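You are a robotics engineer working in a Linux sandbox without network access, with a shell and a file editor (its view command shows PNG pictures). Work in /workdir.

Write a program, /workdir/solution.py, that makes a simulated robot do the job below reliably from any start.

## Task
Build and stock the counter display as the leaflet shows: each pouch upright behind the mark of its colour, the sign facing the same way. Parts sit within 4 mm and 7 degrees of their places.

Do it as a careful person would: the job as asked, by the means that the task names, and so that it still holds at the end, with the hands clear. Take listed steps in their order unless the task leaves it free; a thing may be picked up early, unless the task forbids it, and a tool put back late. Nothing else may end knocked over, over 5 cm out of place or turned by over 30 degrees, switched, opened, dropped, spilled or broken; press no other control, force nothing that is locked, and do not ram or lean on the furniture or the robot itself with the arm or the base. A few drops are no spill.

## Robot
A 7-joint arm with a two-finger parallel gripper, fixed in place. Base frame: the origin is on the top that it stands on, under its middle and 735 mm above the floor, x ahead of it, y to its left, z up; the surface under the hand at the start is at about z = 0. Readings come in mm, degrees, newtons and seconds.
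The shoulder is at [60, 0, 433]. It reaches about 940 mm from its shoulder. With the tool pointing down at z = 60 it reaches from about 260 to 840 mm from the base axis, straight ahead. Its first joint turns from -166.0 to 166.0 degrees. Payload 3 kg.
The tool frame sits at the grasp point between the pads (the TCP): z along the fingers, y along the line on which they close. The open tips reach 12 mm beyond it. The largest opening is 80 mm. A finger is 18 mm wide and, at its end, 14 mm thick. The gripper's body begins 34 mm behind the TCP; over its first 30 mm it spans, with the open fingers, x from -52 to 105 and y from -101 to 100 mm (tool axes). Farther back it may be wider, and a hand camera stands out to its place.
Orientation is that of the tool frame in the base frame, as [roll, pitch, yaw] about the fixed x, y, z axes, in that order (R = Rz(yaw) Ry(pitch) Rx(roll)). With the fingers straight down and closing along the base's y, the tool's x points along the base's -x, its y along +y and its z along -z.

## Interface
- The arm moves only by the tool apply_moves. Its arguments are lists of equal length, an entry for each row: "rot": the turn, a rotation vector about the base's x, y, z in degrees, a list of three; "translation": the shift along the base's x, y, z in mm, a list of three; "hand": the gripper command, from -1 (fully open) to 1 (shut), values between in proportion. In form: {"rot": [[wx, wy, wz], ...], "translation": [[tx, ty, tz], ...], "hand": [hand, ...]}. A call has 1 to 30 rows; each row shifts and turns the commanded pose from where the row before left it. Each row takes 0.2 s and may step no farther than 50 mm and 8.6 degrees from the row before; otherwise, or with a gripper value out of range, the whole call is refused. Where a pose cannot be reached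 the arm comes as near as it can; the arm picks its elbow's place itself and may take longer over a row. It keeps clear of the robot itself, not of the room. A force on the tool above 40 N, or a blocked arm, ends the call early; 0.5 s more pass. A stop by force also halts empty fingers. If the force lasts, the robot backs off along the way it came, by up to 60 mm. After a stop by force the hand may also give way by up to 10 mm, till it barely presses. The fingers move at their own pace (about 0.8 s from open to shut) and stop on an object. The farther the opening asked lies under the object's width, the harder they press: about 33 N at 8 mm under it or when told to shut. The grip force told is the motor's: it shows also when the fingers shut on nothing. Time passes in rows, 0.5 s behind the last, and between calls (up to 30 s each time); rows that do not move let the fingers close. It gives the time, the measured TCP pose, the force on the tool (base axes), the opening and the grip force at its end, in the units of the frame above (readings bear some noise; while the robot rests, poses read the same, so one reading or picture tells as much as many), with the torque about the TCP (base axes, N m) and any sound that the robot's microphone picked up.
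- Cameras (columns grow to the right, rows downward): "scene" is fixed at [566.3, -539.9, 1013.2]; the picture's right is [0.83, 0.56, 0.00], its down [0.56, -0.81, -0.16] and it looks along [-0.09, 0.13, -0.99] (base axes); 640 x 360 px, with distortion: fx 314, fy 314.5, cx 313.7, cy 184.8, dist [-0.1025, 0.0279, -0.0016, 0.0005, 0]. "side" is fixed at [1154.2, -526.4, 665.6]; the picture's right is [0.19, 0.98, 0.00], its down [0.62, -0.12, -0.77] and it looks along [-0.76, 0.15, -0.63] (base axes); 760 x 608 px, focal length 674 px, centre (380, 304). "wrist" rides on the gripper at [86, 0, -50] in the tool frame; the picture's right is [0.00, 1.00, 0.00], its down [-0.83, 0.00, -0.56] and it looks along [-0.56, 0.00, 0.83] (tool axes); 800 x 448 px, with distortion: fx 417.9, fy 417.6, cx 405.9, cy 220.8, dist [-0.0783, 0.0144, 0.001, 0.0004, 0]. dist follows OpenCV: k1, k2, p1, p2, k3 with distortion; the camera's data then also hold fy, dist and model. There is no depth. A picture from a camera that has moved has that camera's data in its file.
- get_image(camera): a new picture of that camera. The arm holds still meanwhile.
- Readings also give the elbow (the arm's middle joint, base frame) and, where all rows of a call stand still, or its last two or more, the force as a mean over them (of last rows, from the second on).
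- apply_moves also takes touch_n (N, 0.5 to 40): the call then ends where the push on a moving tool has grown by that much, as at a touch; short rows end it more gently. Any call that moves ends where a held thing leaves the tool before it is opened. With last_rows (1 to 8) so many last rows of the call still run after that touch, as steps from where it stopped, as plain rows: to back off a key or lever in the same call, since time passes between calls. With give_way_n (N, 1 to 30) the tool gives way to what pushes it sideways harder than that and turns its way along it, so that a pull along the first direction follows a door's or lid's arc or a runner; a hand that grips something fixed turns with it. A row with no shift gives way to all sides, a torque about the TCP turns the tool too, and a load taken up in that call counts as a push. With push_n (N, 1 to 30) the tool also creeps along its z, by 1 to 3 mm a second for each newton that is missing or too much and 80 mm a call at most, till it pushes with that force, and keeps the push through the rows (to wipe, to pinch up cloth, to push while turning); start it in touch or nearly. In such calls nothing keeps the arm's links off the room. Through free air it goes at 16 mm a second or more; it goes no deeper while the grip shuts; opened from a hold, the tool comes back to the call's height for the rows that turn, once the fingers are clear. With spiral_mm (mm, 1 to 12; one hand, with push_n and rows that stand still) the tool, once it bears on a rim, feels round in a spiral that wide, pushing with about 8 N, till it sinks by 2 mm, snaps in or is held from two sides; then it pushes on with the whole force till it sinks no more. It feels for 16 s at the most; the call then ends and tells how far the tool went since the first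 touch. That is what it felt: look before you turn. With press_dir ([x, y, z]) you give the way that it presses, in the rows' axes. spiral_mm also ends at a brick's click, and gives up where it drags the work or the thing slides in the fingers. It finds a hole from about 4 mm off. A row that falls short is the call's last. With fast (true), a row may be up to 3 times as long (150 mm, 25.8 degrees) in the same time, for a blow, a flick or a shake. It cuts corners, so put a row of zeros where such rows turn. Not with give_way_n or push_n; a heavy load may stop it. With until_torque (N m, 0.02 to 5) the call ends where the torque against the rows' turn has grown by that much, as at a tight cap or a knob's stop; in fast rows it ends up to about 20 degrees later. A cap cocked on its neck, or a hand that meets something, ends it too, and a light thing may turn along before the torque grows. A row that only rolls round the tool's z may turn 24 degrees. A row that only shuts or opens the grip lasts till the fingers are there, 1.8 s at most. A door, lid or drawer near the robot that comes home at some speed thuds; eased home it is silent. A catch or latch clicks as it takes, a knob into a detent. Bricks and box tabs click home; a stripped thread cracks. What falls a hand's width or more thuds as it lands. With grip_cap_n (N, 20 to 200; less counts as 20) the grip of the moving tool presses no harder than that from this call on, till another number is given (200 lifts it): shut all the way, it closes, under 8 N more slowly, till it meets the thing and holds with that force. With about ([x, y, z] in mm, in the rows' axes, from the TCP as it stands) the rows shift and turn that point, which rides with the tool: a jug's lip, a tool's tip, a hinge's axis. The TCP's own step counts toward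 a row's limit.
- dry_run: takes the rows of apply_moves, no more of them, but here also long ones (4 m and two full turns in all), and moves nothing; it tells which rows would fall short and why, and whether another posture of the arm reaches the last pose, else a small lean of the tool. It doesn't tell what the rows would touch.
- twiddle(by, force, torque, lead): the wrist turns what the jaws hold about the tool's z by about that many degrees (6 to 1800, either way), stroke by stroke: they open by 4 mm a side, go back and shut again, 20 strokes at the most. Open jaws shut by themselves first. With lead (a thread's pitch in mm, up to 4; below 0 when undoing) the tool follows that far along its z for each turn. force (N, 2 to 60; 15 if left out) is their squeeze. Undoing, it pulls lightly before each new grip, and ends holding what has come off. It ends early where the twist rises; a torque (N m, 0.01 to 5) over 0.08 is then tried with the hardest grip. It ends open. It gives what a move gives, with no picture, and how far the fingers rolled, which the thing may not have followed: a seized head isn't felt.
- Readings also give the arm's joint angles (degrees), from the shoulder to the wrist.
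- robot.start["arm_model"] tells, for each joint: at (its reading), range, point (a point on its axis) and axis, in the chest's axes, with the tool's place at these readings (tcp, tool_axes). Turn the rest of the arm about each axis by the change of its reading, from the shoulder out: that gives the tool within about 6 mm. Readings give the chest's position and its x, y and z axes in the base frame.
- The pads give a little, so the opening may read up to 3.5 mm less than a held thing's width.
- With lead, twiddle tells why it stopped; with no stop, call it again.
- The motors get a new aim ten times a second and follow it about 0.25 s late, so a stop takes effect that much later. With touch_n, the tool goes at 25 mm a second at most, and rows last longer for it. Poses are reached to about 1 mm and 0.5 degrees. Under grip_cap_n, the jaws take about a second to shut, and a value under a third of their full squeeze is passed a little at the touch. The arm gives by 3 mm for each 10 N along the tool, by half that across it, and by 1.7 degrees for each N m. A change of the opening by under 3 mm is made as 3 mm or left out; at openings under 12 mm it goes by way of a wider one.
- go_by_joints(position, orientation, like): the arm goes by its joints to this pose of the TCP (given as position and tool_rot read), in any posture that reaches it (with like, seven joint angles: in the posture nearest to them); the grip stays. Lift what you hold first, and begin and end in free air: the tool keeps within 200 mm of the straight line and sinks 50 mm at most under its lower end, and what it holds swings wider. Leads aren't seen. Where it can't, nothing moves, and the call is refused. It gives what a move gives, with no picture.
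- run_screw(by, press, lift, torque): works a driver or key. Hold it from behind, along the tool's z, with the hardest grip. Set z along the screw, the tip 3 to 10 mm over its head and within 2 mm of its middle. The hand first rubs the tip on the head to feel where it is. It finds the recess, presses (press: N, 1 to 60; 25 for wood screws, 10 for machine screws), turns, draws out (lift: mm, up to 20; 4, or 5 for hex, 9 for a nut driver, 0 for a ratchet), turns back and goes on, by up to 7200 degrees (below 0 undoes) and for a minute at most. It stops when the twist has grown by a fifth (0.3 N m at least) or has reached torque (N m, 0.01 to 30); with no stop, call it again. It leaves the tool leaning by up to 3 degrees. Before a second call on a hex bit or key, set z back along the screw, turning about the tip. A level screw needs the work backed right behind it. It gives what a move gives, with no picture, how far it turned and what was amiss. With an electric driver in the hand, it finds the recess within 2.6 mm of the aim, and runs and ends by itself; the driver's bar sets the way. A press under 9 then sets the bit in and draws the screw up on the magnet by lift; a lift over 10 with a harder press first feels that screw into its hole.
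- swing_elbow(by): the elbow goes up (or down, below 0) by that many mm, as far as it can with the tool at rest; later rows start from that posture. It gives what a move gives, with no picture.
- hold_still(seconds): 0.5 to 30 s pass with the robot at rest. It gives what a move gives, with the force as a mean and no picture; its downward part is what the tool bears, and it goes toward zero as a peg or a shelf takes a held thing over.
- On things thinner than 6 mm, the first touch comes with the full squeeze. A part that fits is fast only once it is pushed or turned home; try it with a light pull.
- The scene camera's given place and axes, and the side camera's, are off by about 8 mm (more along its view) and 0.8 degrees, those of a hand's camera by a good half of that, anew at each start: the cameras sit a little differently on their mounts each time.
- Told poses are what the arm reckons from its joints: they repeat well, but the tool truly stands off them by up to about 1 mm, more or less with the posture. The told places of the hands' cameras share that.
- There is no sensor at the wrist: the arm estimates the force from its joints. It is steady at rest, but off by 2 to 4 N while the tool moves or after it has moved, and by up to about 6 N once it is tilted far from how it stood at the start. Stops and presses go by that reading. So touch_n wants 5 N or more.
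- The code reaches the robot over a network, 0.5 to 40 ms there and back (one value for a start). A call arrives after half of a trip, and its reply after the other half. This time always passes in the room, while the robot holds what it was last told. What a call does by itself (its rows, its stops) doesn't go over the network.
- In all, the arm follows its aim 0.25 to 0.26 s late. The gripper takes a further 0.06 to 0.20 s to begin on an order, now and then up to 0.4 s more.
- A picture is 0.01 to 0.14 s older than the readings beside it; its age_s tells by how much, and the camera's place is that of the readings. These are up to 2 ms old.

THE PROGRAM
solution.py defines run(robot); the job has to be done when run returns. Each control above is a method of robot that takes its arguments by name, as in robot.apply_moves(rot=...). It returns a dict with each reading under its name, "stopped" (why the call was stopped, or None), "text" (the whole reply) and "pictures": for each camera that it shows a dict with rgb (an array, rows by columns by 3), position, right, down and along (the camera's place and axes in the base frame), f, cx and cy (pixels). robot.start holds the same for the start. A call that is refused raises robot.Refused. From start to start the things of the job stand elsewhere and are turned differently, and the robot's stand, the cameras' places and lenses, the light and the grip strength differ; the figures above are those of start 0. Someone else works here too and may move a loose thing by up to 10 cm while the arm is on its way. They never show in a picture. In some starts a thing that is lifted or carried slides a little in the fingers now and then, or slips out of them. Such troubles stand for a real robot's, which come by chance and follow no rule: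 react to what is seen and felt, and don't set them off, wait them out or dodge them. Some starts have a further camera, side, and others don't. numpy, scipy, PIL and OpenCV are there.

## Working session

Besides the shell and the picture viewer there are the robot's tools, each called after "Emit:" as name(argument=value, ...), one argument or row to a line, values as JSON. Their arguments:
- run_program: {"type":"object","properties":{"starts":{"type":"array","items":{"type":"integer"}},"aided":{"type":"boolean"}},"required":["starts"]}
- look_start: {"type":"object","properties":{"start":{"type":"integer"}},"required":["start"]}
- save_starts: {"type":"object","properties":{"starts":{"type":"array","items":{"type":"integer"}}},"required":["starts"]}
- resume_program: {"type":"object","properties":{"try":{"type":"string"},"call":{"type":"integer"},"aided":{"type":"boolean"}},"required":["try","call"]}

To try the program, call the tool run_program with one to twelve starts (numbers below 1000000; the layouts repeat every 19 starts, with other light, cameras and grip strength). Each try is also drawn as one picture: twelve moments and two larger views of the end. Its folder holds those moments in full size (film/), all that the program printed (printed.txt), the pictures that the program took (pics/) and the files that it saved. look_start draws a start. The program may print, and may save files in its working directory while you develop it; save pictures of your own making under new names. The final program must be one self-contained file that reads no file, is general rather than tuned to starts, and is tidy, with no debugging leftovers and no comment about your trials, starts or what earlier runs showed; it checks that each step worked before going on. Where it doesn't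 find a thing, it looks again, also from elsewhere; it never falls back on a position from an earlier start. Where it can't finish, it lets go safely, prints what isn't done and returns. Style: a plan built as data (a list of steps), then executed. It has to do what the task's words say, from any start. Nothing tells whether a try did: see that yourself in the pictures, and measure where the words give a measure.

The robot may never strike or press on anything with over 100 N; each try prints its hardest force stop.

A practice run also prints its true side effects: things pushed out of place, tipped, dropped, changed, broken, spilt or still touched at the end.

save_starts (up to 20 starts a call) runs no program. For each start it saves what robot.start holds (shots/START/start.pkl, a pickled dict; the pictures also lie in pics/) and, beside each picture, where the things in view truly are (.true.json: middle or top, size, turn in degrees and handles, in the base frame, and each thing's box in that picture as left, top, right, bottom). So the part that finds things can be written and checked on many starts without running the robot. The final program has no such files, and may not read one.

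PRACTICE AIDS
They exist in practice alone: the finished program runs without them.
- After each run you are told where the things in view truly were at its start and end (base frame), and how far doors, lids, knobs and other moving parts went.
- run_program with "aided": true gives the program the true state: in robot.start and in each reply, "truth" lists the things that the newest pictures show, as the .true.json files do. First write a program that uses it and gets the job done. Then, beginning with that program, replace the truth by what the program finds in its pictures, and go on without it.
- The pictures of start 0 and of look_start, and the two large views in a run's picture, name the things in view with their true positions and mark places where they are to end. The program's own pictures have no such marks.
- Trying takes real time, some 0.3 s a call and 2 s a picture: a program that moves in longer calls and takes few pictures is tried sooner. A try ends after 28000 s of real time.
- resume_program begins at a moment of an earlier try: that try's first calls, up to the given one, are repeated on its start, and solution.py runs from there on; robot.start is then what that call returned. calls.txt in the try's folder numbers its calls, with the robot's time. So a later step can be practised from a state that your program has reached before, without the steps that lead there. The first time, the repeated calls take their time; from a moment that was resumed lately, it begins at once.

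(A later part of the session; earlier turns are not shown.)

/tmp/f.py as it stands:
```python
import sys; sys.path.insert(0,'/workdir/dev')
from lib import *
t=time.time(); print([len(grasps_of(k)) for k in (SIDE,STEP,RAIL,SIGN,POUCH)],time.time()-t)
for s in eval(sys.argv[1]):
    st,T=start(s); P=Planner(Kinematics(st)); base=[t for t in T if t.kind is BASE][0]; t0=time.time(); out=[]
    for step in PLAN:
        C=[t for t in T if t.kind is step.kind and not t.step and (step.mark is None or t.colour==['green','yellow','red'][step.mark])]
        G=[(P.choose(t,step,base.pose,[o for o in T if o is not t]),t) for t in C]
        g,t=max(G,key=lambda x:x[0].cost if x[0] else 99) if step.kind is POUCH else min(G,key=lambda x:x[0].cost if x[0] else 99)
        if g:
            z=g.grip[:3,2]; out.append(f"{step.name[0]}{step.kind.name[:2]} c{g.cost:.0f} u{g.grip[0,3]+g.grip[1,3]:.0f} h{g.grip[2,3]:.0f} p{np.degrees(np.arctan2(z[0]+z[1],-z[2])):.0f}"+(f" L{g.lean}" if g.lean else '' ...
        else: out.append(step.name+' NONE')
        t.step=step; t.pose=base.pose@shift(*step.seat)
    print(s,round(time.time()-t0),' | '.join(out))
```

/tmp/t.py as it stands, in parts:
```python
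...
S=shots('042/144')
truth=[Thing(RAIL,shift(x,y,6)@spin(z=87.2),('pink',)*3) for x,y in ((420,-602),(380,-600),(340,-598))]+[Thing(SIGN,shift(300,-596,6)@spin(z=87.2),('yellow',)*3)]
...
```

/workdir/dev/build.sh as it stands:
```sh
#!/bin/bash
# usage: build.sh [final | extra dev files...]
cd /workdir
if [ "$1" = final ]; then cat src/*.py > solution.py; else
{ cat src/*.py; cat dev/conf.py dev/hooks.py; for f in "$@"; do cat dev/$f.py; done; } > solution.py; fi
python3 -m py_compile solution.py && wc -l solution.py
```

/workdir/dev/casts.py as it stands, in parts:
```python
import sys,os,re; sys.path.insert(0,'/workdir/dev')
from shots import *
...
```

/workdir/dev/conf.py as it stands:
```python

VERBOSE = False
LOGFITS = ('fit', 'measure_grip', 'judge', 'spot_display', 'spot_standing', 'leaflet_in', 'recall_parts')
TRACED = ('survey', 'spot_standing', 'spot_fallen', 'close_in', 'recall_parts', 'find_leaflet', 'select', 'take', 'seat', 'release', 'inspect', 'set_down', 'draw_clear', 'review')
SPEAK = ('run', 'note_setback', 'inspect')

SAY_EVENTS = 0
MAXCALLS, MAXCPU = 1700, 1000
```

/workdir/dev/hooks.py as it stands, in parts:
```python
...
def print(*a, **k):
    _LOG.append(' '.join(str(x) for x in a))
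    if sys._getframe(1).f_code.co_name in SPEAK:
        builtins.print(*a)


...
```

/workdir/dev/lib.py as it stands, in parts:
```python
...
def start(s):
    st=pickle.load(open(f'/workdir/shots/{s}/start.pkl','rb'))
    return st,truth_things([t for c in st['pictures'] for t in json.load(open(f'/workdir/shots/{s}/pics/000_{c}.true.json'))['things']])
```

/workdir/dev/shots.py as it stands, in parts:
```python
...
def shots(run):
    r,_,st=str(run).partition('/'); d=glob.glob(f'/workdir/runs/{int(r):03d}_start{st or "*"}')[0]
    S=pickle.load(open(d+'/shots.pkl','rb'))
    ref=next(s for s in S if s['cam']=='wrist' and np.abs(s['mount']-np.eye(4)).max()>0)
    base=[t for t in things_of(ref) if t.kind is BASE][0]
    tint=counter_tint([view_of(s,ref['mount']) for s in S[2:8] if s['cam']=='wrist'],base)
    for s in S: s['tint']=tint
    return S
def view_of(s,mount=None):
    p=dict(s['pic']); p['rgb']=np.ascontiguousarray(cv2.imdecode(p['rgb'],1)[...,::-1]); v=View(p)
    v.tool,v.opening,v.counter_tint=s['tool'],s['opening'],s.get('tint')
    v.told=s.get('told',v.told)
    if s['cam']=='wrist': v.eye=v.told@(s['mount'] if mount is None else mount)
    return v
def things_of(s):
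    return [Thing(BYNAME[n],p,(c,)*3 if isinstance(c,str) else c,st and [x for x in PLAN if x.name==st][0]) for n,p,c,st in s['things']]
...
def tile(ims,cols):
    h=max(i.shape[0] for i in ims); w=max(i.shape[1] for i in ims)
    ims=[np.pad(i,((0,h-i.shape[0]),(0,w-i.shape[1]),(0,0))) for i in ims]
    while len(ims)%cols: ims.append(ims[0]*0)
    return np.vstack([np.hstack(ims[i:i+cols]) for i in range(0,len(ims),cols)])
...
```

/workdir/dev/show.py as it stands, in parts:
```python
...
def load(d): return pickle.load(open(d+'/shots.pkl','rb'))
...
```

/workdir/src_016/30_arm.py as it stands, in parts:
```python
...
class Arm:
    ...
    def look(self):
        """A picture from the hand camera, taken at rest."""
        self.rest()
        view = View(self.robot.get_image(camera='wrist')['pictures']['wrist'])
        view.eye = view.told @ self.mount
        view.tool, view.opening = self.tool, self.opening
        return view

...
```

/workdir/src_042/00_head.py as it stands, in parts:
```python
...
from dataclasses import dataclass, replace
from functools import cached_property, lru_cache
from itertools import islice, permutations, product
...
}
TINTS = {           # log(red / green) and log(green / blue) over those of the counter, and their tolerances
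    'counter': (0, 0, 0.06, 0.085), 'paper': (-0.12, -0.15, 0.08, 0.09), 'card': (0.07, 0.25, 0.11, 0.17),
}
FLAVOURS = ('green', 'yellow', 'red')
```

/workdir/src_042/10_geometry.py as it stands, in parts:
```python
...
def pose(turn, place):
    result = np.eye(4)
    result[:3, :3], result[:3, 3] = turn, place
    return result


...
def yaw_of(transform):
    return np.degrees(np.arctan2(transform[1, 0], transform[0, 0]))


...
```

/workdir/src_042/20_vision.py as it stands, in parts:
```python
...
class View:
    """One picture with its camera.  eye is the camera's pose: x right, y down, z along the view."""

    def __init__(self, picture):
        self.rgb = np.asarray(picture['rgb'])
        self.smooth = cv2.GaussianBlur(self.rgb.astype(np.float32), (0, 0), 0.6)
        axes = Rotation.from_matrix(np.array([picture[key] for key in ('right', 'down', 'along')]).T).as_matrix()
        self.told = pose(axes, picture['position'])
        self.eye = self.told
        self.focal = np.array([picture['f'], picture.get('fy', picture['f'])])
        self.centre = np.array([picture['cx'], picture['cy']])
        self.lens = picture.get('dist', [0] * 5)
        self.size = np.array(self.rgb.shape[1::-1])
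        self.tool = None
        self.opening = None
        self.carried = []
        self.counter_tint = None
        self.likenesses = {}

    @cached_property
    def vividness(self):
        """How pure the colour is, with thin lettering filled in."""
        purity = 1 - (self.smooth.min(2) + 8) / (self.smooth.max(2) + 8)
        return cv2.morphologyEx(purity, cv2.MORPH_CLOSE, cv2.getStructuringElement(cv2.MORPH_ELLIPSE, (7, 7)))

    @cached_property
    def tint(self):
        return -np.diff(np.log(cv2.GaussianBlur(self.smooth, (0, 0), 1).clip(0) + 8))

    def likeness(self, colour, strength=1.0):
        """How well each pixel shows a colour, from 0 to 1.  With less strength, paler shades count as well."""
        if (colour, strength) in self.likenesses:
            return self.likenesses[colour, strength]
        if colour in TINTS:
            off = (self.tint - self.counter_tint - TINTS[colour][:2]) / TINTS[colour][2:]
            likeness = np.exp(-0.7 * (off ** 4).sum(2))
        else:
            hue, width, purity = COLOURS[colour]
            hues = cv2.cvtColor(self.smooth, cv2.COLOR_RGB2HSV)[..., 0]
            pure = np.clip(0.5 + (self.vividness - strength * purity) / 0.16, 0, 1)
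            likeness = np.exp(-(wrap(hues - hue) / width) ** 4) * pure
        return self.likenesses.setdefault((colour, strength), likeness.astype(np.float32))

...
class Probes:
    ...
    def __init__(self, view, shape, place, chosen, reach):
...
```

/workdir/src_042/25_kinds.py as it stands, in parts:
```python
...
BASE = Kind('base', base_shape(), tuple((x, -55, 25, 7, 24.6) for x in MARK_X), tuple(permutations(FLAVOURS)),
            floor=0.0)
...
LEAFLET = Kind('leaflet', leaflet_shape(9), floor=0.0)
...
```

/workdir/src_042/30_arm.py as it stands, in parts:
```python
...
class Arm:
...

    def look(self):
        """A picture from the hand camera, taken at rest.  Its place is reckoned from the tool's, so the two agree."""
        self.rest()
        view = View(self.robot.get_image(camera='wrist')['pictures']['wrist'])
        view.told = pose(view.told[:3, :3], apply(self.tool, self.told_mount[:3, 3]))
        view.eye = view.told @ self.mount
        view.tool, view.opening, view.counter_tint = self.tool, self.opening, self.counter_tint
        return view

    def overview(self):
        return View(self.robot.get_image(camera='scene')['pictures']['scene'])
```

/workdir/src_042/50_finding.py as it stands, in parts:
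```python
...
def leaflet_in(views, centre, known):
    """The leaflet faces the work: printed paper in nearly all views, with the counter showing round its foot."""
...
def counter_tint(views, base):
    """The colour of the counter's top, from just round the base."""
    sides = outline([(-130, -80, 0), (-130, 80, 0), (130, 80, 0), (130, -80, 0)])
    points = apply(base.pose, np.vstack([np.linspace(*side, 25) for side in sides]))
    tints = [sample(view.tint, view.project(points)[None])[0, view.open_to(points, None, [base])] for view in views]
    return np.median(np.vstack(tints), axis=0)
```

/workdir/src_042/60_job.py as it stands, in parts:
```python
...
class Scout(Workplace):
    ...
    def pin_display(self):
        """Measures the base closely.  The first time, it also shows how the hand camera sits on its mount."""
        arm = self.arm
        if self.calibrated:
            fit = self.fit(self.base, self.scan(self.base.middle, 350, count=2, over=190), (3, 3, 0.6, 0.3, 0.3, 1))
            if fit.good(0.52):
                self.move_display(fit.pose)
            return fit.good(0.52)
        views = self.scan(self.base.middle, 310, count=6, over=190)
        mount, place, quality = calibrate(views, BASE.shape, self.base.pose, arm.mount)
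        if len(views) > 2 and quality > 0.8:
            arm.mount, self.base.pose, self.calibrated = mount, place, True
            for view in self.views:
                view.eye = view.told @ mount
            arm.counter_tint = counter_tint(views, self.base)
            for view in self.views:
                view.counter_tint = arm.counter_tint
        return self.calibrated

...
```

```bash
cd /workdir; python3 - <<'E'
import sys; sys.path.insert(0,'/workdir/dev'); from ed import *
sub('00_head.py','from functools import cached_property, lru_cache','from functools import lru_cache')
sub('00_head.py',"""TINTS = {           # log(red / green) and log(green / blue) over those of the counter, and their tolerances
    'counter': (0, 0, 0.06, 0.085), 'paper': (-0.12, -0.15, 0.08, 0.09), 'card': (0.07, 0.25, 0.11, 0.17),
}
""","""TINTS = {           # log(red / green) and log(green / blue), and their tolerances
    'counter': (0.18, 0.22, 0.06, 0.085), 'paper': (0.06, 0.07, 0.08, 0.09), 'card': (0.25, 0.47, 0.11, 0.17),
}
ROOM_TINT = (0.12, 0.14)    # the median tint in a picture of the room without a colour cast
""")
sub('20_vision.py',"""    def __init__(self, picture):
        self.rgb = np.asarray(picture['rgb'])
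        self.smooth = cv2.GaussianBlur(self.rgb.astype(np.float32), (0, 0), 0.6)
""","""    def __init__(self, picture, cast=(0, 0)):
        self.rgb = np.asarray(picture['rgb'])
""")
sub('20_vision.py','''        self.counter_tint = None
        self.likenesses = {}

    @cached_property
    def vividness(self):
        """How pure the colour is, with thin lettering filled in."""
        purity = 1 - (self.smooth.min(2) + 8) / (self.smooth.max(2) + 8)
        return cv2.morphologyEx(purity, cv2.MORPH_CLOSE, cv2.getStructuringElement(cv2.MORPH_ELLIPSE, (7, 7)))

    @cached_property
    def tint(self):
        return -np.diff(np.log(cv2.GaussianBlur(self.smooth, (0, 0), 1).clip(0) + 8))
''','''        self.balance(cast)

    def balance(self, cast):
        """Takes a colour cast out, and finds each pixel's tint and its vividness with thin lettering filled in."""
        self.smooth = cv2.GaussianBlur(np.float32(self.rgb * np.exp([-cast[0], 0, cast[1]])), (0, 0), 0.6)
        self.tint = -np.diff(np.log(cv2.GaussianBlur(self.smooth, (0, 0), 1).clip(0) + 8))
        purity = 1 - (self.smooth.min(2) + 8) / (self.smooth.max(2) + 8)
        self.vividness = cv2.morphologyEx(purity, cv2.MORPH_CLOSE, cv2.getStructuringElement(cv2.MORPH_ELLIPSE, (7, 7)))
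        self.likenesses = {}
''')
sub('20_vision.py',"(self.tint - self.counter_tint - TINTS[colour][:2])","(self.tint - TINTS[colour][:2])")
sub('30_arm.py',"""        self.counter_tint = None
""","""        self.casts = {camera: np.median(View(picture).tint, (0, 1)) - ROOM_TINT
                      for camera, picture in robot.start['pictures'].items()}
""")
sub('30_arm.py',"View(self.robot.get_image(camera='wrist')['pictures']['wrist'])","self.picture('wrist')")
sub('30_arm.py',"view.tool, view.opening, view.counter_tint = self.tool, self.opening, self.counter_tint","view.tool, view.opening = self.tool, self.opening")
sub('30_arm.py',"""    def look(self):
""","""    def picture(self, camera):
        return View(self.robot.get_image(camera=camera)['pictures'][camera], self.casts[camera])

    def look(self):
""")
sub('30_arm.py',"View(self.robot.get_image(camera='scene')['pictures']['scene'])","self.picture('scene')")
sub('60_job.py',"""            for view in self.views:
                view.eye = view.told @ mount
            arm.counter_tint = counter_tint(views, self.base)
            for view in self.views:
                view.counter_tint = arm.counter_tint
""","""            for view in self.views:
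                view.eye = view.told @ mount
            arm.casts['wrist'] += counter_tint(views, self.base) - TINTS['counter'][:2]
            for view in self.views:
                view.balance(arm.casts['wrist'])
""")
E
sed -n 80,200p dev/hooks.py; awk 'length>120' src/*.py
```

```text
                      things=[(t.kind.name, t.pose, t.colours, t.step and t.step.name) for t in job.things],
                      held=job.held and (job.held.kind.name, job.grip, job.held.colours)))
    view.number = len(SHOTS) - 1
    _events(job, view, CTX['truth'] or [])
    return view


_look0, _over0, _fit0 = Arm.look, Arm.overview, fit_edges
Arm.look = lambda self: _keep(_look0(self), 'wrist')
Arm.overview = lambda self: _keep(_over0(self), 'scene')


def fit_edges(views, shape, place, doubt, others=(), pivot=None):
    f = _fit0(views, shape, place, doubt, others, pivot)
    who = sys._getframe(1).f_code.co_name.replace('<genexpr>', 'spot_standing')
    if who in LOGFITS:
        piv = shift(*shape.middle) if pivot is None else pivot
        name = [k.name for k in _KINDS.values() if k.shape is shape]
        print(f"    fit {who} {name[:1]} v{[getattr(v, 'number', -1) for v in views]} d={difference(place @ piv, f.pose @ piv)} s={f.support:.2f} n={f.count:.0f} ends={f.ends:.2f} w={f.witnesses}")
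    return f


_lead0, _cal0 = next_lead, calibrate


def next_lead(hints, visited):
    r = _lead0(hints, visited)
    print('    lead', r, 'of', [(round(float(w), 2), *np.round(p[:2]).astype(int).tolist()) for w, p in sorted(hints, key=lambda h: -h[0])[:5]])
    return r


def calibrate(*a):
    r = _cal0(*a)
    print('    mount', difference(np.eye(4), r[0]), 'quality %.2f' % r[2], 'views', len(a[0]), 'base', difference(np.eye(4), r[1]))
    return r


_setback0 = Job.note_setback


def _setback(self, trouble):
    _setback0(self, trouble)
    if not isinstance(trouble, Trouble):
        builtins.print('BUG', traceback.format_exc()[-400:]); _LOG.append(traceback.format_exc())
    print('    at setback: opening', self.arm.opening, 'tool', self.arm.tool[:3, 3], 'call', self.arm.robot.n)


Job.note_setback = _setback


def _traced(name):
    f = getattr(Job, name)

    def wrapped(self, *a, **k):
        t = time.process_time()
        print(f"[{self.arm.robot.n}] t={self.arm.reading['time']} {name}", *[x.name for x in a if isinstance(x, Step)])
        r = f(self, *a, **k)
        if name in ('spot_standing', 'spot_fallen', 'survey', 'recall_parts'):
            print('    missing', {k.name + ' ' + c[0]: n for (k, c), n in self.missing().items()}, 'cpu %.1f' % (time.process_time() - t),
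                  [(x.kind.name, x.middle.round().tolist(), round(tilt_of(x.pose))) for x in self.things if x.astray])
        if name == 'find_leaflet':
            print('    leaflet', [(x.pose[:2, 3].round().tolist(), round(yaw_of(x.pose))) for x in self.things if x.kind is LEAFLET], 'cpu %.1f' % (time.process_time() - t))
        if name == 'set_down':
            x = self.things[-1]; print('    set down at', x.middle, 'tilt %.1f' % tilt_of(x.pose), 'cpu %.1f' % (time.process_time() - t))
        if name == 'select' and r:
            g = r[1]; print('    grasp', g.grip[:3, 3], 'z', g.grip[:3, 2], 'x', g.grip[:3, 0], 'lean', g.lean, 'cost %.1f' % g.cost, 'at', r[0].pose[:3, 3], 'seat', g.seat is not None and g.seat[:3, 3], 'width', g.width, 'cpu %.1f' % (time.process_time() - t))
        return r
    setattr(Job, name, wrapped)


for _n in TRACED:
    _traced(_n)


def run(robot):
    t = time.process_time()
    job = CTX['job'] = Job(Spy(robot))
    try:
        job.run()
    except BaseException:
        print(traceback.format_exc()[-250:])
    if job.base:
        print('   base', np.round(job.base.pose[:2, 3], 1), '%.1f' % yaw_of(job.base.pose), 'marks', job.base.colours)
    print('END calls', job.arm.robot.n, 'pics', len(SHOTS), 'time', job.arm.reading['time'], 'cpu %.0f' % (time.process_time() - t))
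    open('log.txt', 'w').write('\n'.join(_LOG) + '\n')
    pickle.dump(SHOTS, open('shots.pkl', 'wb'))
```

```bash
cd /workdir; python3 - <<'E'
p='/workdir/dev/shots.py'; s=open(p).read()
s=s.replace("""    for s in S: s['tint']=tint
""","""    cast=tint-TINTS['counter'][:2]
    for s in S: s['cast']=cast*1.07 if s['cam']=='wrist' else (0,0)
""").replace("v=View(p)","v=View(p,s.get('cast',(0,0)))").replace("v.tool,v.opening,v.counter_tint=s['tool'],s['opening'],s.get('tint')","v.tool,v.opening=s['tool'],s['opening']")
open(p,'w').write(s)
E
cat >> /tmp/t.py <<'E'
V=[view_of(s) for s in S[:24] if s['cam']=='wrist']
T=things_of(S[23]); base=[t for t in T if t.kind is BASE][0]
print('tint',counter_tint(V[1:7],base))
L=leaflet_in(V,base.middle,[t for t in T if t.kind is not LEAFLET]+truth[:3]); print(L and (L.pose[:3,3],yaw_of(L.pose),L.middle))
print([t for t in json.load(open('/workdir/shots/144/pics/000_scene.true.json'))['things'] if 'leaf' in t['name']])
E
python3 /tmp/t.py
```

```text
(13, 14, 15) sign [(0.67, [301.0, -596.0], 87), (0.67, [301.0, -596.0], -93), (0.3, [295.0, -719.0], 87), (0.3, [295.0, -719.0], -93), (0.28, [307.0, -473.0], 87), (0.28, [307.0, -473.0], -93)]
     [ 300.78 -596.53    6.48] 87.2 s=0.95 ends=0.90 n=574
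     [ 300.77 -596.52    6.48] -92.8 s=0.95 ends=0.90 n=574
     [ 295.23 -713.09    6.5 ] 87.3 s=0.51 ends=0.26 n=545
     [ 295.06 -716.35    6.55] -92.7 s=0.51 ends=0.26 n=544
(13, 14, 15) rail [(0.94, [421.0, -602.0], 87), (0.92, [382.0, -599.0], 87), (0.92, [340.0, -599.0], 87), (0.4, [373.0, -722.0], 87), (0.39, [427.0, -479.0], 87), (0.39, [388.0, -476.0], 87)]
     [ 420.98 -602.26    6.24] 87.3 s=0.93 ends=0.79 n=661
     [ 380.8  -600.32    6.19] 87.2 s=0.93 ends=0.75 n=642
     [ 340.7  -598.42    6.25] 87.2 s=0.92 ends=0.72 n=570
     [ 374.91 -721.7     6.28] 87.2 s=0.55 ends=0.27 n=567
  truth [ 420.98 -602.25    6.24] s=0.93 ends=0.78 n=661
  truth [ 380.8  -600.31    6.19] s=0.93 ends=0.75 n=642
  truth [ 340.7  -598.4     6.25] s=0.92 ends=0.73 n=570
  truth [ 300.77 -596.49    6.48] s=0.95 ends=0.90 n=574
(17, 18, 19) sign [(0.72, [303.0, -596.0], 87), (0.72, [303.0, -596.0], -93), (0.3, [297.0, -719.0], 87), (0.3, [297.0, -719.0], -93), (0.27, [309.0, -473.0], 87), (0.27, [309.0, -473.0], -93)]
     [ 301.18 -597.09    5.94] 87.3 s=0.95 ends=0.88 n=676
     [ 301.18 -597.1     5.95] -92.7 s=0.95 ends=0.88 n=675
     [ 295.29 -719.98    5.93] 87.1 s=0.47 ends=0.34 n=725
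     [ 295.28 -719.99    5.93] -92.9 s=0.47 ends=0.32 n=727
(17, 18, 19) rail [(0.85, [342.0, -599.0], 87), (0.67, [381.0, -602.0], 87), (0.6, [423.0, -602.0], 87), (0.36, [336.0, -722.0], 87), (0.35, [348.0, -476.0], 87), (0.31, [375.0, -725.0], 87)]
     [ 341.11 -599.16    5.4 ] 87.3 s=0.86 ends=0.68 n=558
     [ 381.49 -601.07    5.75] 87.3 s=0.94 ends=0.85 n=469
     [ 421.63 -603.01    5.6 ] 87.3 s=0.94 ends=0.86 n=446
     [ 335.05 -721.46    5.32] 87.1 s=0.55 ends=0.31 n=596
  truth [ 421.6  -602.98    5.64] s=0.94 ends=0.86 n=446
  truth [ 381.48 -601.05    5.77] s=0.94 ends=0.86 n=469
  truth [ 341.24 -599.      5.56] s=0.97 ends=0.80 n=438
  truth [ 301.18 -597.08    5.94] s=0.96 ends=0.88 n=675
(21, 22, 23) sign [(0.74, [301.0, -593.0], 87), (0.74, [301.0, -593.0], -93), (0.33, [295.0, -716.0], 87), (0.33, [295.0, -716.0], -93), (0.31, [307.0, -470.0], 87), (0.31, [307.0, -470.0], -93)]
     [ 300.44 -596.25    6.21] 87.3 s=0.94 ends=0.88 n=555
     [ 300.41 -596.25    6.2 ] -92.7 s=0.94 ends=0.89 n=560
     [ 294.85 -715.6     5.99] 87.2 s=0.46 ends=0.29 n=491
     [ 294.97 -712.41    6.04] -92.7 s=0.46 ends=0.22 n=493
(21, 22, 23) rail [(0.93, [421.0, -599.0], 87), (0.9, [379.0, -602.0], 87), (0.4, [415.0, -722.0], 87), (0.39, [388.0, -479.0], 87), (0.38, [373.0, -725.0], 87), (0.38, [427.0, -476.0], 87)]
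     [ 420.74 -602.27    6.45] 87.3 s=0.93 ends=0.80 n=684
     [ 380.55 -600.05    6.37] 87.3 s=0.91 ends=0.74 n=644
     [ 415.07 -721.6     6.23] 87.3 s=0.53 ends=0.22 n=556
     [ 386.38 -478.73    6.27] 87.3 s=0.49 ends=0.28 n=626
  truth [ 420.73 -602.28    6.45] s=0.93 ends=0.80 n=684
  truth [ 380.55 -600.02    6.37] s=0.91 ends=0.74 n=645
  truth [ 340.55 -598.31    6.18] s=0.94 ends=0.71 n=290
  truth [ 300.44 -596.25    6.21] s=0.94 ends=0.87 n=557
tint [0.18 0.22]
(array([  86.19, -363.08,    0.27]), np.float64(82.61954797941392), array([  -5.8 , -353.61,  133.84]))
[{'name': 'counter display leaflet', 'centre': [-8.0, -353.0, 133.0], 'size': [420.0, 193.0, 265.0], 'yaw': 84.0, 'tilt': 0, 'foot_top_z': [0.0, 265.0], 'box': [131, -10, 334, 100]}]
```

View /tmp/v.png

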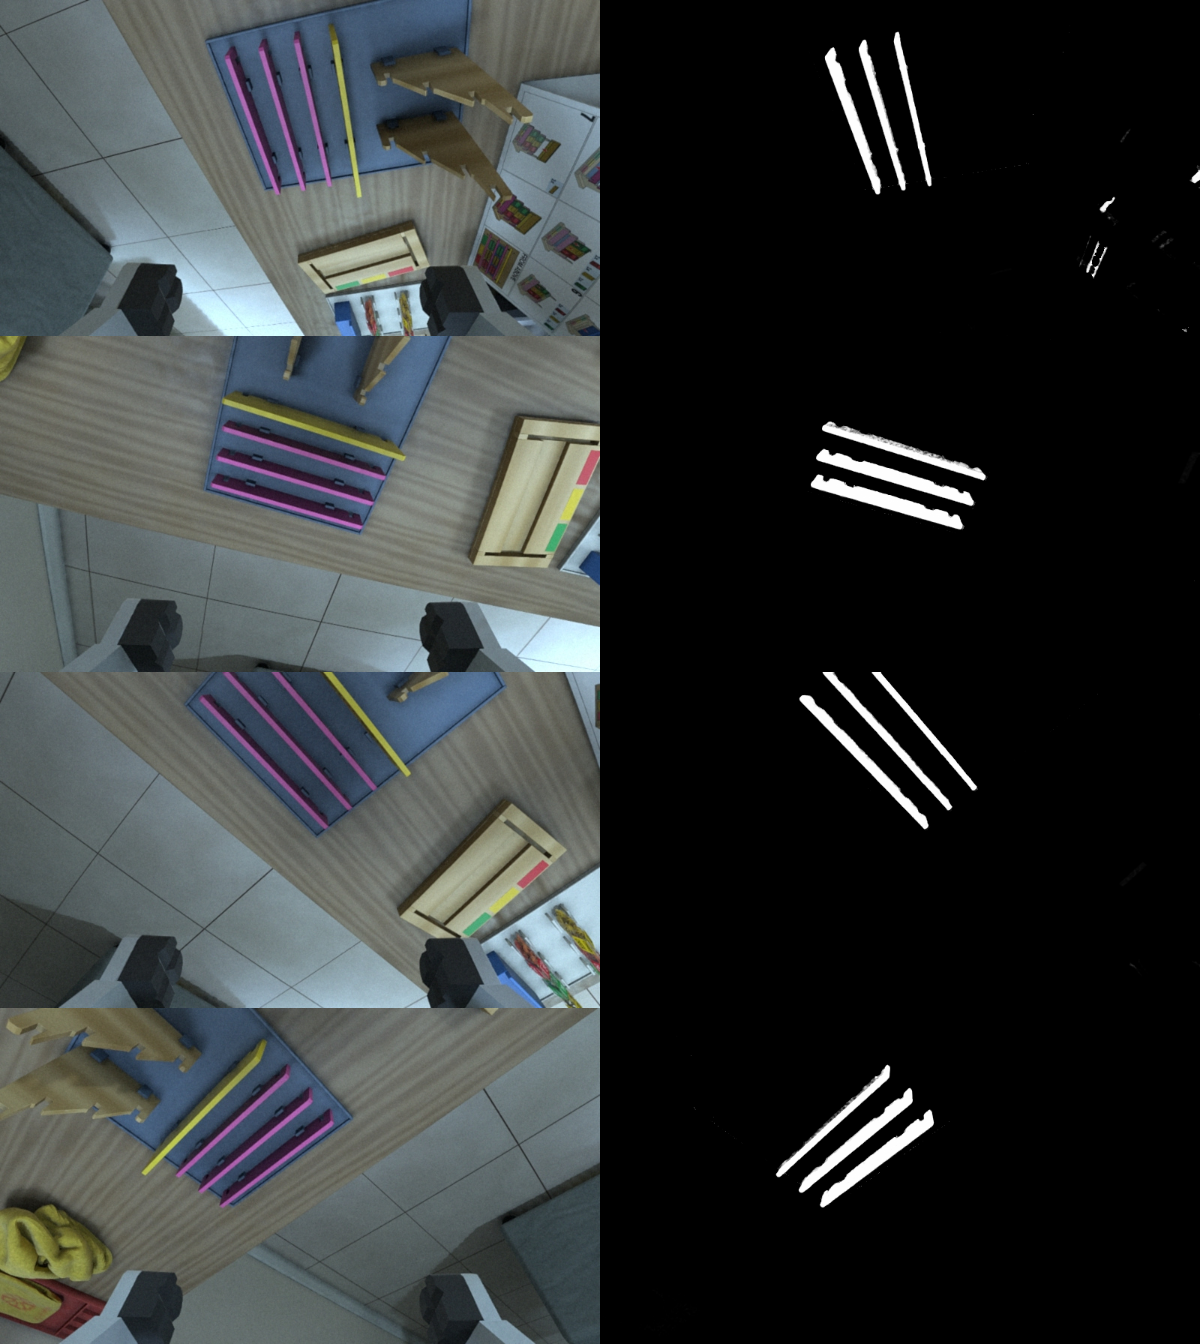

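```bash
cd /workdir; dev/build.sh && python3 -c "import ast;ast.parse(open('solution.py').read())"
```

```text
2397 solution.py
```

Emit:
run_program(
  starts=[144,163,130,131],
)

```text
start 144: the program ran to its end; ended at 1113 s after 687 calls; force stops 0; side effects: none; picture: runs/044_start144/film.png
truly, at the start (base frame, mm): display base middle [325.0, -247.0, 12.0], turned -168.0 degrees; display side middle [205.0, -642.0, 90.0], turned 87.0 degrees; display side middle [209.0, -552.0, 90.0], turned 87.0 degrees; blue step block middle [400.0, 9.0, 37.0], turned 91.0 degrees; pink rail middle [420.0, -602.0, 24.0], turned 87.0 degrees; pink rail middle [380.0, -600.0, 24.0], turned 87.0 degrees; pink rail middle [340.0, -598.0, 24.0], turned 87.0 degrees; yellow sign board middle [300.0, -596.0, 40.0], turned 87.0 degrees; chilli pouch middle [339.0, -72.0, 52.0], turned 91.0 degrees; lime pouch middle [337.0, 8.0, 52.0], turned 91.0 degrees; cheese pouch middle [336.0, 88.0, 52.0], turned 91.0 degrees; cheese pouch middle [259.0, -73.0, 52.0], turned 91.0 degrees; chilli pouch middle [257.0, 7.0, 52.0], turned 91.0 degrees; lime pouch middle [256.0, 87.0, 52.0], turned 91.0 degrees; counter display leaflet middle [-8.0, -353.0, 133.0], turned 84.0 degrees; display parts tray middle [295.0, -596.0, 13.0], turned 87.0 degrees
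truly, at the end (base frame, mm): display base middle [325.0, -247.0, 12.0], turned -168.0 degrees; display side middle [232.0, -266.0, 94.0], turned -169.0 degrees; display side middle [418.0, -228.0, 94.0], turned -168.0 degrees; blue step block middle [326.0, -255.0, 47.0], turned -168.0 degrees; pink rail middle [318.0, -208.0, 48.0], turned 12.0 degrees; pink rail middle [324.0, -239.0, 88.0], turned 11.0 degrees; pink rail middle [330.0, -271.0, 123.0], turned -168.0 degrees; yellow sign board middle [333.0, -287.0, 176.0], turned -169.0 degrees; chilli pouch middle [262.0, -236.0, 70.0], turned -169.0 degrees; lime pouch middle [378.0, -213.0, 70.0], turned 12.0 degrees; cheese pouch middle [320.0, -223.0, 70.0], turned 12.0 degrees; cheese pouch middle [327.0, -255.0, 110.0], turned -169.0 degrees; chilli pouch middle [270.0, -267.0, 110.0], turned 12.0 degrees; lime pouch middle [385.0, -244.0, 110.0], turned 12.0 degrees; pouch tray middle [292.0, 8.0, 13.0], turned 91.0 degrees
The display is done.
   base [ 325.1 -247.1] -168.4 marks ('green', 'yellow', 'red')
END calls 687 pics 140 time 1113.0 cpu 157

start 163: the program ran to its end; ended at 2546 s after 1700 calls; force stops 0; side effects: none; picture: runs/044_start163/film.png
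truly, at the start (base frame, mm): display base middle [325.0, -247.0, 12.0], turned -168.0 degrees; display side middle [205.0, -642.0, 90.0], turned 87.0 degrees; display side middle [209.0, -552.0, 90.0], turned 87.0 degrees; blue step block middle [400.0, 9.0, 37.0], turned 91.0 degrees; pink rail middle [420.0, -602.0, 24.0], turned 87.0 degrees; pink rail middle [380.0, -600.0, 24.0], turned 87.0 degrees; pink rail middle [340.0, -598.0, 24.0], turned 87.0 degrees; yellow sign board middle [300.0, -597.0, 40.0], turned 87.0 degrees; chilli pouch middle [338.0, -72.0, 52.0], turned 91.0 degrees; lime pouch middle [337.0, 8.0, 52.0], turned 91.0 degrees; cheese pouch middle [336.0, 88.0, 52.0], turned 91.0 degrees; cheese pouch middle [259.0, -73.0, 52.0], turned 91.0 degrees; chilli pouch middle [257.0, 7.0, 52.0], turned 91.0 degrees; lime pouch middle [256.0, 87.0, 52.0], turned 91.0 degrees; counter display leaflet middle [-8.0, -353.0, 133.0], turned 84.0 degrees; display parts tray middle [295.0, -596.0, 13.0], turned 87.0 degrees
truly, at the end (base frame, mm): display base middle [325.0, -247.0, 12.0], turned -168.0 degrees; display side middle [205.0, -642.0, 90.0], turned 87.0 degrees; display side middle [209.0, -552.0, 90.0], turned 87.0 degrees; blue step block middle [400.0, 9.0, 37.0], turned 91.0 degrees; pink rail middle [420.0, -602.0, 24.0], turned 87.0 degrees; pink rail middle [380.0, -600.0, 24.0], turned 87.0 degrees; pink rail middle [340.0, -598.0, 24.0], turned 87.0 degrees; yellow sign board middle [300.0, -597.0, 40.0], turned 87.0 degrees; chilli pouch middle [338.0, -72.0, 52.0], turned 91.0 degrees; lime pouch middle [337.0, 8.0, 52.0], turned 91.0 degrees; cheese pouch middle [336.0, 88.0, 52.0], turned 91.0 degrees; cheese pouch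 middle [259.0, -73.0, 52.0], turned 91.0 degrees; chilli pouch middle [257.0, 7.0, 52.0], turned 91.0 degrees; lime pouch middle [256.0, 87.0, 52.0], turned 91.0 degrees; pouch tray middle [292.0, 8.0, 13.0], turned 91.0 degrees
Setback: the base is not to be found
Setback: the base is not to be found
Setback: the base is not to be found
Setback: the base is not to be found
Setback: the base is not to be found
Setback: the base is not to be found
Setback: the base is not to be found
Setback: the base is not to be found
Setback: the base is not to be found
Setback: the base is not to be found
Setback: the base is not to be found
Setback: the base is not to be found
, hand=hand, **options))
                        ~~~~~~~~~~~~~~~~~~~~~~^^^^^^^^^^^^^^^^^^^^^^^^^^^^^^^^^^^^^^^^^^^^^^^^^^^^^
  File "solution.py", line 2261, in call
    raise KeyboardInterrupt('cut off for time')
KeyboardInterrupt: cut off for time

   base [ 314.9 -252.1] -167.8 marks ('green', 'yellow', 'red')
END calls 1701 pics 452 time 2545.6 cpu 478

start 130: the program ran to its end; ended at 1085 s after 688 calls; force stops 0; side effects: none; picture: runs/044_start130/film.png
truly, at the start (base frame, mm): display base middle [294.0, -331.0, 12.0], turned 117.0 degrees; display side middle [-39.0, -274.0, 90.0], turned 3.0 degrees; display side middle [51.0, -269.0, 90.0], turned 3.0 degrees; blue step block middle [682.0, -472.0, 37.0], turned 18.0 degrees; pink rail middle [22.0, -484.0, 24.0], turned 3.0 degrees; pink rail middle [20.0, -444.0, 24.0], turned 3.0 degrees; pink rail middle [18.0, -404.0, 24.0], turned 3.0 degrees; yellow sign board middle [16.0, -364.0, 40.0], turned 3.0 degrees; chilli pouch middle [587.0, -437.0, 52.0], turned 18.0 degrees; lime pouch middle [663.0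, -412.0, 52.0], turned 18.0 degrees; cheese pouch middle [739.0, -388.0, 52.0], turned 18.0 degrees; cheese pouch middle [562.0, -360.0, 52.0], turned 18.0 degrees; chilli pouch middle [639.0, -336.0, 52.0], turned 18.0 degrees; lime pouch middle [715.0, -311.0, 52.0], turned 18.0 degrees; counter display leaflet middle [441.0, -35.0, 133.0], turned 4.0 degrees; pouch tray middle [649.0, -369.0, 13.0], turned 18.0 degrees
truly, at the end (base frame, mm): display base middle [294.0, -331.0, 12.0], turned 117.0 degrees; display side middle [337.0, -416.0, 94.0], turned 117.0 degrees; display side middle [252.0, -246.0, 94.0], turned 117.0 degrees; blue step block middle [287.0, -336.0, 47.0], turned 117.0 degrees; pink rail middle [330.0, -314.0, 48.0], turned 117.0 degrees; pink rail middle [301.0, -328.0, 88.0], turned 117.0 degrees; pink rail middle [273.0, -342.0, 123.0], turned -63.0 degrees; yellow sign board middle [258.0, -349.0, 176.0], turned 116.0 degrees; chilli pouch middle [260.0, -282.0, 110.0], turned 116.0 degrees; lime pouch middle [314.0, -388.0, 110.0], turned -64.0 degrees; cheese pouch middle [286.0, -335.0, 110.0], turned -63.0 degrees; cheese pouch middle [315.0, -320.0, 70.0], turned 116.0 degrees; chilli pouch middle [289.0, -268.0, 70.0], turned 116.0 degrees; lime pouch middle [341.0, -374.0, 70.0], turned 116.0 degrees; counter display leaflet middle [441.0, -35.0, 133.0], turned 4.0 degrees
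The display is done.
   base [ 294.  -330.6] 116.6 marks ('green', 'yellow', 'red')
END calls 688 pics 139 time 1084.8 cpu 138

start 131: the program ran to its end; ended at 1103 s after 681 calls; force stops 0; side effects: none; picture: runs/044_start131/film.png
truly, at the start (base frame, mm): display base middle [362.0, -393.0, 12.0], turned 95.0 degrees; display side middle [259.0, -723.0, 90.0], turned 92.0 degrees; display side middle [257.0, -633.0, 90.0], turned 92.0 degrees; blue step block middle [450.0, -80.0, 37.0], turned 73.0 degrees; pink rail middle [471.0, -667.0, 24.0], turned 92.0 degrees; pink rail middle [431.0, -668.0, 24.0], turned 92.0 degrees; pink rail middle [391.0, -669.0, 24.0], turned 92.0 degrees; yellow sign board middle [351.0, -670.0, 40.0], turned 92.0 degrees; chilli pouch middle [367.0, -139.0, 52.0], turned 73.0 degrees; lime pouch middle [390.0, -62.0, 52.0], turned 73.0 degrees; cheese pouch middle [413.0, 14.0, 52.0], turned 73.0 degrees; cheese pouch middle [290.0, -115.0, 52.0], turned 73.0 degrees; chilli pouch middle [313.0, -39.0, 52.0], turned 73.0 degrees; lime pouch middle [337.0, 38.0, 52.0], turned 73.0 degrees; counter display leaflet middle [55.0, -367.0, 133.0], turned 88.0 degrees; pouch tray middle [347.0, -49.0, 13.0], turned 73.0 degrees
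truly, at the end (base frame, mm): display base middle [361.0, -393.0, 12.0], turned 95.0 degrees; display side middle [370.0, -488.0, 94.0], turned 95.0 degrees; display side middle [352.0, -299.0, 94.0], turned 95.0 degrees; blue step block middle [354.0, -394.0, 47.0], turned 95.0 degrees; pink rail middle [401.0, -390.0, 48.0], turned -85.0 degrees; pink rail middle [369.0, -393.0, 88.0], turned -85.0 degrees; pink rail middle [338.0, -396.0, 123.0], turned -84.0 degrees; yellow sign board middle [322.0, -397.0, 176.0], turned 96.0 degrees; chilli pouch middle [379.0, -332.0, 70.0], turned 95.0 degrees; lime pouch middle [391.0, -448.0, 70.0], turned 96.0 degrees; cheese pouch middle [386.0, -390.0, 70.0], turned 95.0 degrees; cheese pouch middle [353.0, -393.0, 110.0], turned -85.0 degrees; chilli pouch middle [347.0, -336.0, 110.0], turned -85.0 degrees; lime pouch middle [358.0, -452.0, 110.0], turned 95.0 degrees; counter display leaflet middle [55.0, -367.0, 133.0], turned 88.0 degrees; pouch tray middle [347.0, -49.0, 13.0], turned 73.0 degrees
The display is done.
   base [ 361.9 -394.2] 95.4 marks ('green', 'yellow', 'red')
END calls 681 pics 140 time 1103.4 cpu 133
```

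```bash
cd /workdir; head -60 runs/044_start163/log.txt | cut -c1-220; grep -c mount runs/044_start163/log.txt; grep mount runs/044_start163/log.txt | awk '{print $0}' | cut -c1-200 | head -20; python3 - <<'E'
import sys; sys.path.insert(0,'/workdir/dev')
from shots import *
S=pickle.load(open('/workdir/runs/044_start163/shots.pkl','rb'))
cv2.imwrite('/tmp/v.png',tile([np.ascontiguousarray(view_of(s).rgb[...,::-1]) for s in S[:8]],2))
E
```

```text
[0] t=0.0 survey
    lead [ 326.42 -183.11   11.99] of [(0.84, 320, -132), (0.8, 340, -237), (0.58, 260, -142), (0.57, 280, -252), (0.54, 395, -227)]
    fit spot_display ['base'] v[1] d=[ 1.99 -0.12 -2.29  0.17  0.65 -0.08] s=0.94 n=495 ends=0.99 w=1
    fit spot_display ['base'] v[1] d=[-2.43  0.21 -2.55 -0.59 -0.11  1.6 ] s=0.37 n=496 ends=0.39 w=1
    fit spot_display ['base'] v[1] d=[ 6.77 -1.6  -5.28 -1.33  0.51 -0.01] s=0.51 n=481 ends=0.21 w=1
    fit spot_display ['base'] v[1] d=[11.18  2.41 -4.58 -1.37 -0.74 -0.45] s=0.36 n=495 ends=0.36 w=1
    mount [ 1.68 -1.72  3.71  0.02  0.83 -0.46] quality 0.00 views 6 base [ 330.06 -245.04   -6.51    0.36   -0.16 -167.14]
    lead [260.91  20.08  12.  ] of [(0.57, 340, -237), (0.56, 320, -132), (0.55, 395, -227), (0.54, 320, 23), (0.54, 210, 23)]
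    fit spot_display ['base'] v[9] d=[ 4.6   0.9  -0.57  0.21  0.09 11.62] s=0.34 n=468 ends=0.27 w=1
    fit spot_display ['base'] v[9] d=[-5.05 -0.09 -4.43 -0.82  0.72  4.09] s=0.43 n=358 ends=0.42 w=1
    fit spot_display ['base'] v[9] d=[ 2.41  9.98 13.56 -0.39 -0.4  -3.45] s=0.38 n=407 ends=0.41 w=1
    fit spot_display ['base'] v[9] d=[-1.47  4.36 12.65 -0.93  1.51 -4.03] s=0.30 n=408 ends=0.18 w=1
    lead [ 329.55 -206.12   11.77] of [(0.83, 320, -132), (0.8, 340, -237), (0.58, 260, -142), (0.57, 280, -252), (0.54, 395, -227)]
    fit spot_display ['base'] v[11] d=[-1.74  3.66 -4.14 -0.45 -0.25  0.08] s=0.39 n=495 ends=0.44 w=1
    fit spot_display ['base'] v[11] d=[ 2.73 -0.99 -3.01 -0.27  0.47  0.01] s=0.94 n=495 ends=0.99 w=1
    fit spot_display ['base'] v[11] d=[ 0.78 -2.48 -5.54 -1.41  0.09  0.18] s=0.49 n=495 ends=0.22 w=1
    fit spot_display ['base'] v[11] d=[-2.26  6.05 -7.29 -0.35  2.43  1.69] s=0.35 n=496 ends=0.33 w=1
    mount [ 1.28 -0.02  0.18 -0.06  0.39  0.5 ] quality 0.00 views 6 base [ 332.88 -245.47   -2.38    0.14   -0.06 -168.21]
    lead [372.64  18.72  11.9 ] of [(0.51, 210, 18), (0.51, 320, 18), (0.48, 400, 23), (0.48, 290, 23), (0.42, 210, -57)]
    fit spot_display ['base'] v[19] d=[ -3.67   2.04 -10.78  -0.55   0.88  -0.02] s=0.40 n=374 ends=0.39 w=1
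    fit spot_display ['base'] v[19] d=[ -6.07   2.29 -12.25  -0.81   0.14  -0.12] s=0.40 n=407 ends=0.45 w=1
    fit spot_display ['base'] v[19] d=[-7.92  5.37 -2.04 -0.25  0.05  1.25] s=0.29 n=192 ends=0.28 w=1
    fit spot_display ['base'] v[19] d=[-10.3   -4.46   2.67   1.09   0.82  -0.28] s=0.44 n=489 ends=0.31 w=1
    lead [ 537.5  -397.78    0.  ] of [(0.83, 320, -132), (0.79, 340, -237), (0.57, 260, -142), (0.57, 280, -252), (0.53, 400, -227)]
    fit spot_display ['base'] v[21] d=[ 8.03 -4.09  9.91  0.27  0.07  1.83] s=0.35 n=352 ends=0.42 w=1
    fit spot_display ['base'] v[21] d=[ 12.85  14.56 -15.92   0.51  -0.95   4.24] s=0.56 n=410 ends=0.57 w=1
    fit spot_display ['base'] v[21] d=[-1.71  0.18  0.62 -0.4  -0.31  0.03] s=0.94 n=407 ends=0.99 w=1
    fit spot_display ['base'] v[21] d=[ 8.03 -4.09  9.91  0.27  0.07  1.83] s=0.35 n=352 ends=0.42 w=1
    mount [ 3.04 -0.51  4.17 -0.2   0.93 -0.65] quality 0.00 views 6 base [ 321.3  -246.6    -5.69   -0.13    0.42 -166.93]
Setback: the base is not to be found
    at setback: opening 80.0 tool [ 352.3 -180.8  233.5] call 99
[99] t=155.5 survey
    fit spot_display ['base'] v[28] d=[-0.33  3.74 -1.74  0.5   0.68 -0.09] s=0.42 n=332 ends=0.38 w=1
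    fit spot_display ['base'] v[28] d=[-2.72 -0.79 -2.57  0.07 -0.74  0.13] s=0.99 n=407 ends=0.99 w=1
    fit spot_display ['base'] v[28] d=[-0.97 -0.47 -2.81  0.17 -0.32  0.25] s=0.49 n=407 ends=0.27 w=1
    fit spot_display ['base'] v[28] d=[ 1.82  2.88 -3.61 -0.24 -0.23 -0.07] s=0.42 n=335 ends=0.42 w=1
    mount [0. 0. 0. 0. 0. 0.] quality 0.00 views 6 base [ 313.55 -248.31   -2.57   -1.08   -0.22 -167.87]
    lead [291.19  10.21  12.  ] of [(0.52, 320, 23), (0.52, 210, 23), (0.47, 400, 28), (0.47, 290, 28), (0.42, 210, -57)]
    fit spot_display ['base'] v[36] d=[ 0.35 -7.57  1.22  1.28  0.04  8.23] s=0.26 n=495 ends=0.28 w=1
    fit spot_display ['base'] v[36] d=[-2.6   2.13 -1.91 -0.26 -0.96 -0.01] s=0.46 n=407 ends=0.44 w=1
    fit spot_display ['base'] v[36] d=[ 6.08  4.77 -4.73 -0.42  0.31 -0.08] s=0.96 n=495 ends=0.98 w=1
    fit spot_display ['base'] v[36] d=[-5.34  2.41 -1.09  0.52 -0.78  4.09] s=0.44 n=327 ends=0.44 w=1
    mount [0. 0. 0. 0. 0. 0.] quality 0.00 views 6 base [ 326.28 -235.62   -4.73    0.38    0.66 -168.08]
    lead [320.8   15.03  11.73] of [(0.52, 320, 18), (0.52, 210, 18), (0.43, 210, -57), (0.43, 320, -57), (0.43, 290, 33)]
    fit spot_display ['base'] v[44] d=[  4.58 -11.93   8.13   1.72  -1.74   8.96] s=0.30 n=495 ends=0.39 w=1
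    fit spot_display ['base'] v[44] d=[ 1.48  1.75  0.84 -0.55 -1.67  0.32] s=0.44 n=406 ends=0.37 w=1
    fit spot_display ['base'] v[44] d=[-15.07   0.22  23.62   1.73   0.54   8.14] s=0.32 n=495 ends=0.43 w=1
    fit spot_display ['base'] v[44] d=[ 3.32  3.63 -6.45  0.12 -0.05 -0.3 ] s=0.57 n=454 ends=0.24 w=1
    lead [ 337.2  -173.77   11.84] of [(0.83, 320, -132), (0.8, 340, -237), (0.58, 260, -142), (0.57, 280, -252), (0.54, 395, -227)]
    fit spot_display ['base'] v[46] d=[-0.97  3.12 -3.71 -0.78 -0.13  1.47] s=0.38 n=496 ends=0.40 w=1
    fit spot_display ['base'] v[46] d=[ 0.66 -2.35 -2.55  0.25  0.59 -0.05] s=0.95 n=495 ends=0.99 w=1
    fit spot_display ['base'] v[46] d=[-1.48 -2.49 -4.96 -0.64  0.22  0.05] s=0.54 n=475 ends=0.27 w=1
    fit spot_display ['base'] v[46] d=[ 1.93  5.53 -5.38 -0.72  0.96  0.5 ] s=0.37 n=496 ends=0.32 w=1
    mount [ 1.   -1.34  3.61  0.08  1.01 -0.75] quality 0.00 views 6 base [ 330.01 -245.11   -6.5     0.45   -0.2  -166.82]
    lead [215.54  15.88  11.99] of [(0.58, 340, -237), (0.57, 320, -132), (0.55, 395, -227), (0.54, 320, 23), (0.54, 210, 23)]
    fit spot_display ['base'] v[54] d=[  3.97  -0.34 -14.78  -0.05   0.51  13.1 ] s=0.34 n=379 ends=0.22 w=1
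    fit spot_display ['base'] v[54] d=[-1.67 -8.88 12.97  0.13 -1.03 -6.33] s=0.35 n=368 ends=0.44 w=1
    fit spot_display ['base'] v[54] d=[-9.75 14.93 -5.77 -0.43  0.2   5.89] s=0.30 n=407 ends=0.29 w=1
    fit spot_display ['base'] v[54] d=[-5.17 -2.3  17.51 -0.91 -1.35  5.58] s=0.38 n=381 ends=0.51 w=1
Setback: the base is not to be found
55
    mount [ 1.68 -1.72  3.71  0.02  0.83 -0.46] quality 0.00 views 6 base [ 330.06 -245.04   -6.51    0.36   -0.16 -167.14]
    mount [ 1.28 -0.02  0.18 -0.06  0.39  0.5 ] quality 0.00 views 6 base [ 332.88 -245.47   -2.38    0.14   -0.06 -168.21]
    mount [ 3.04 -0.51  4.17 -0.2   0.93 -0.65] quality 0.00 views 6 base [ 321.3  -246.6    -5.69   -0.13    0.42 -166.93]
    mount [0. 0. 0. 0. 0. 0.] quality 0.00 views 6 base [ 313.55 -248.31   -2.57   -1.08   -0.22 -167.87]
    mount [0. 0. 0. 0. 0. 0.] quality 0.00 views 6 base [ 326.28 -235.62   -4.73    0.38    0.66 -168.08]
    mount [ 1.   -1.34  3.61  0.08  1.01 -0.75] quality 0.00 views 6 base [ 330.01 -245.11   -6.5     0.45   -0.2  -166.82]
    mount [0. 0. 0. 0. 0. 0.] quality 0.00 views 6 base [ 313.75 -248.14   -2.34   -0.97   -0.14 -167.82]
    mount [0. 0. 0. 0. 0. 0.] quality 0.00 views 6 base [ 325.97 -235.62   -4.35    0.35    0.67 -168.1 ]
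    mount [0. 0. 0. 0. 0. 0.] quality 0.00 views 6 base [ 326.2  -235.6    -4.67    0.41    0.62 -168.07]
    mount [0. 0. 0. 0. 0. 0.] quality 0.00 views 6 base [ 325.43 -257.82   -0.74   -0.17   -0.86 -167.75]
    mount [ 2.16  0.77 -0.49 -0.05  0.21  0.85] quality 0.00 views 6 base [ 316.35 -247.62   -1.43   -0.04   -0.03 -168.61]
    mount [0. 0. 0. 0. 0. 0.] quality 0.00 views 6 base [ 313.75 -248.19   -2.65   -1.01   -0.24 -167.83]
    mount [0. 0. 0. 0. 0. 0.] quality 0.00 views 6 base [ 326.22 -235.6    -4.81    0.34    0.63 -168.1 ]
    mount [0. 0. 0. 0. 0. 0.] quality 0.00 views 6 base [ 388.9  -225.39   -3.88    0.48    0.2  -168.13]
    mount [ 4.31  1.64 -6.19  0.06  0.2   0.65] quality 0.00 views 6 base [ 320.03 -247.79    3.14   -0.14    0.04 -168.41]
    mount [0. 0. 0. 0. 0. 0.] quality 0.00 views 6 base [ 313.66 -248.34   -2.54   -1.01   -0.14 -167.82]
    mount [0. 0. 0. 0. 0. 0.] quality 0.00 views 6 base [ 326.09 -235.51   -4.52    0.34    0.66 -168.1 ]
    mount [0. 0. 0. 0. 0. 0.] quality 0.00 views 6 base [ 326.36 -235.55   -4.53    0.37    0.66 -168.09]
    mount [0. 0. 0. 0. 0. 0.] quality 0.00 views 6 base [ 325.1  -258.     -0.63   -0.25   -0.84 -167.75]
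    mount [ 3.09 -6.42  5.97  0.01  0.34  0.75] quality 0.00 views 6 base [ 313.33 -248.7   -10.52   -0.1    -0.02 -168.48]
```

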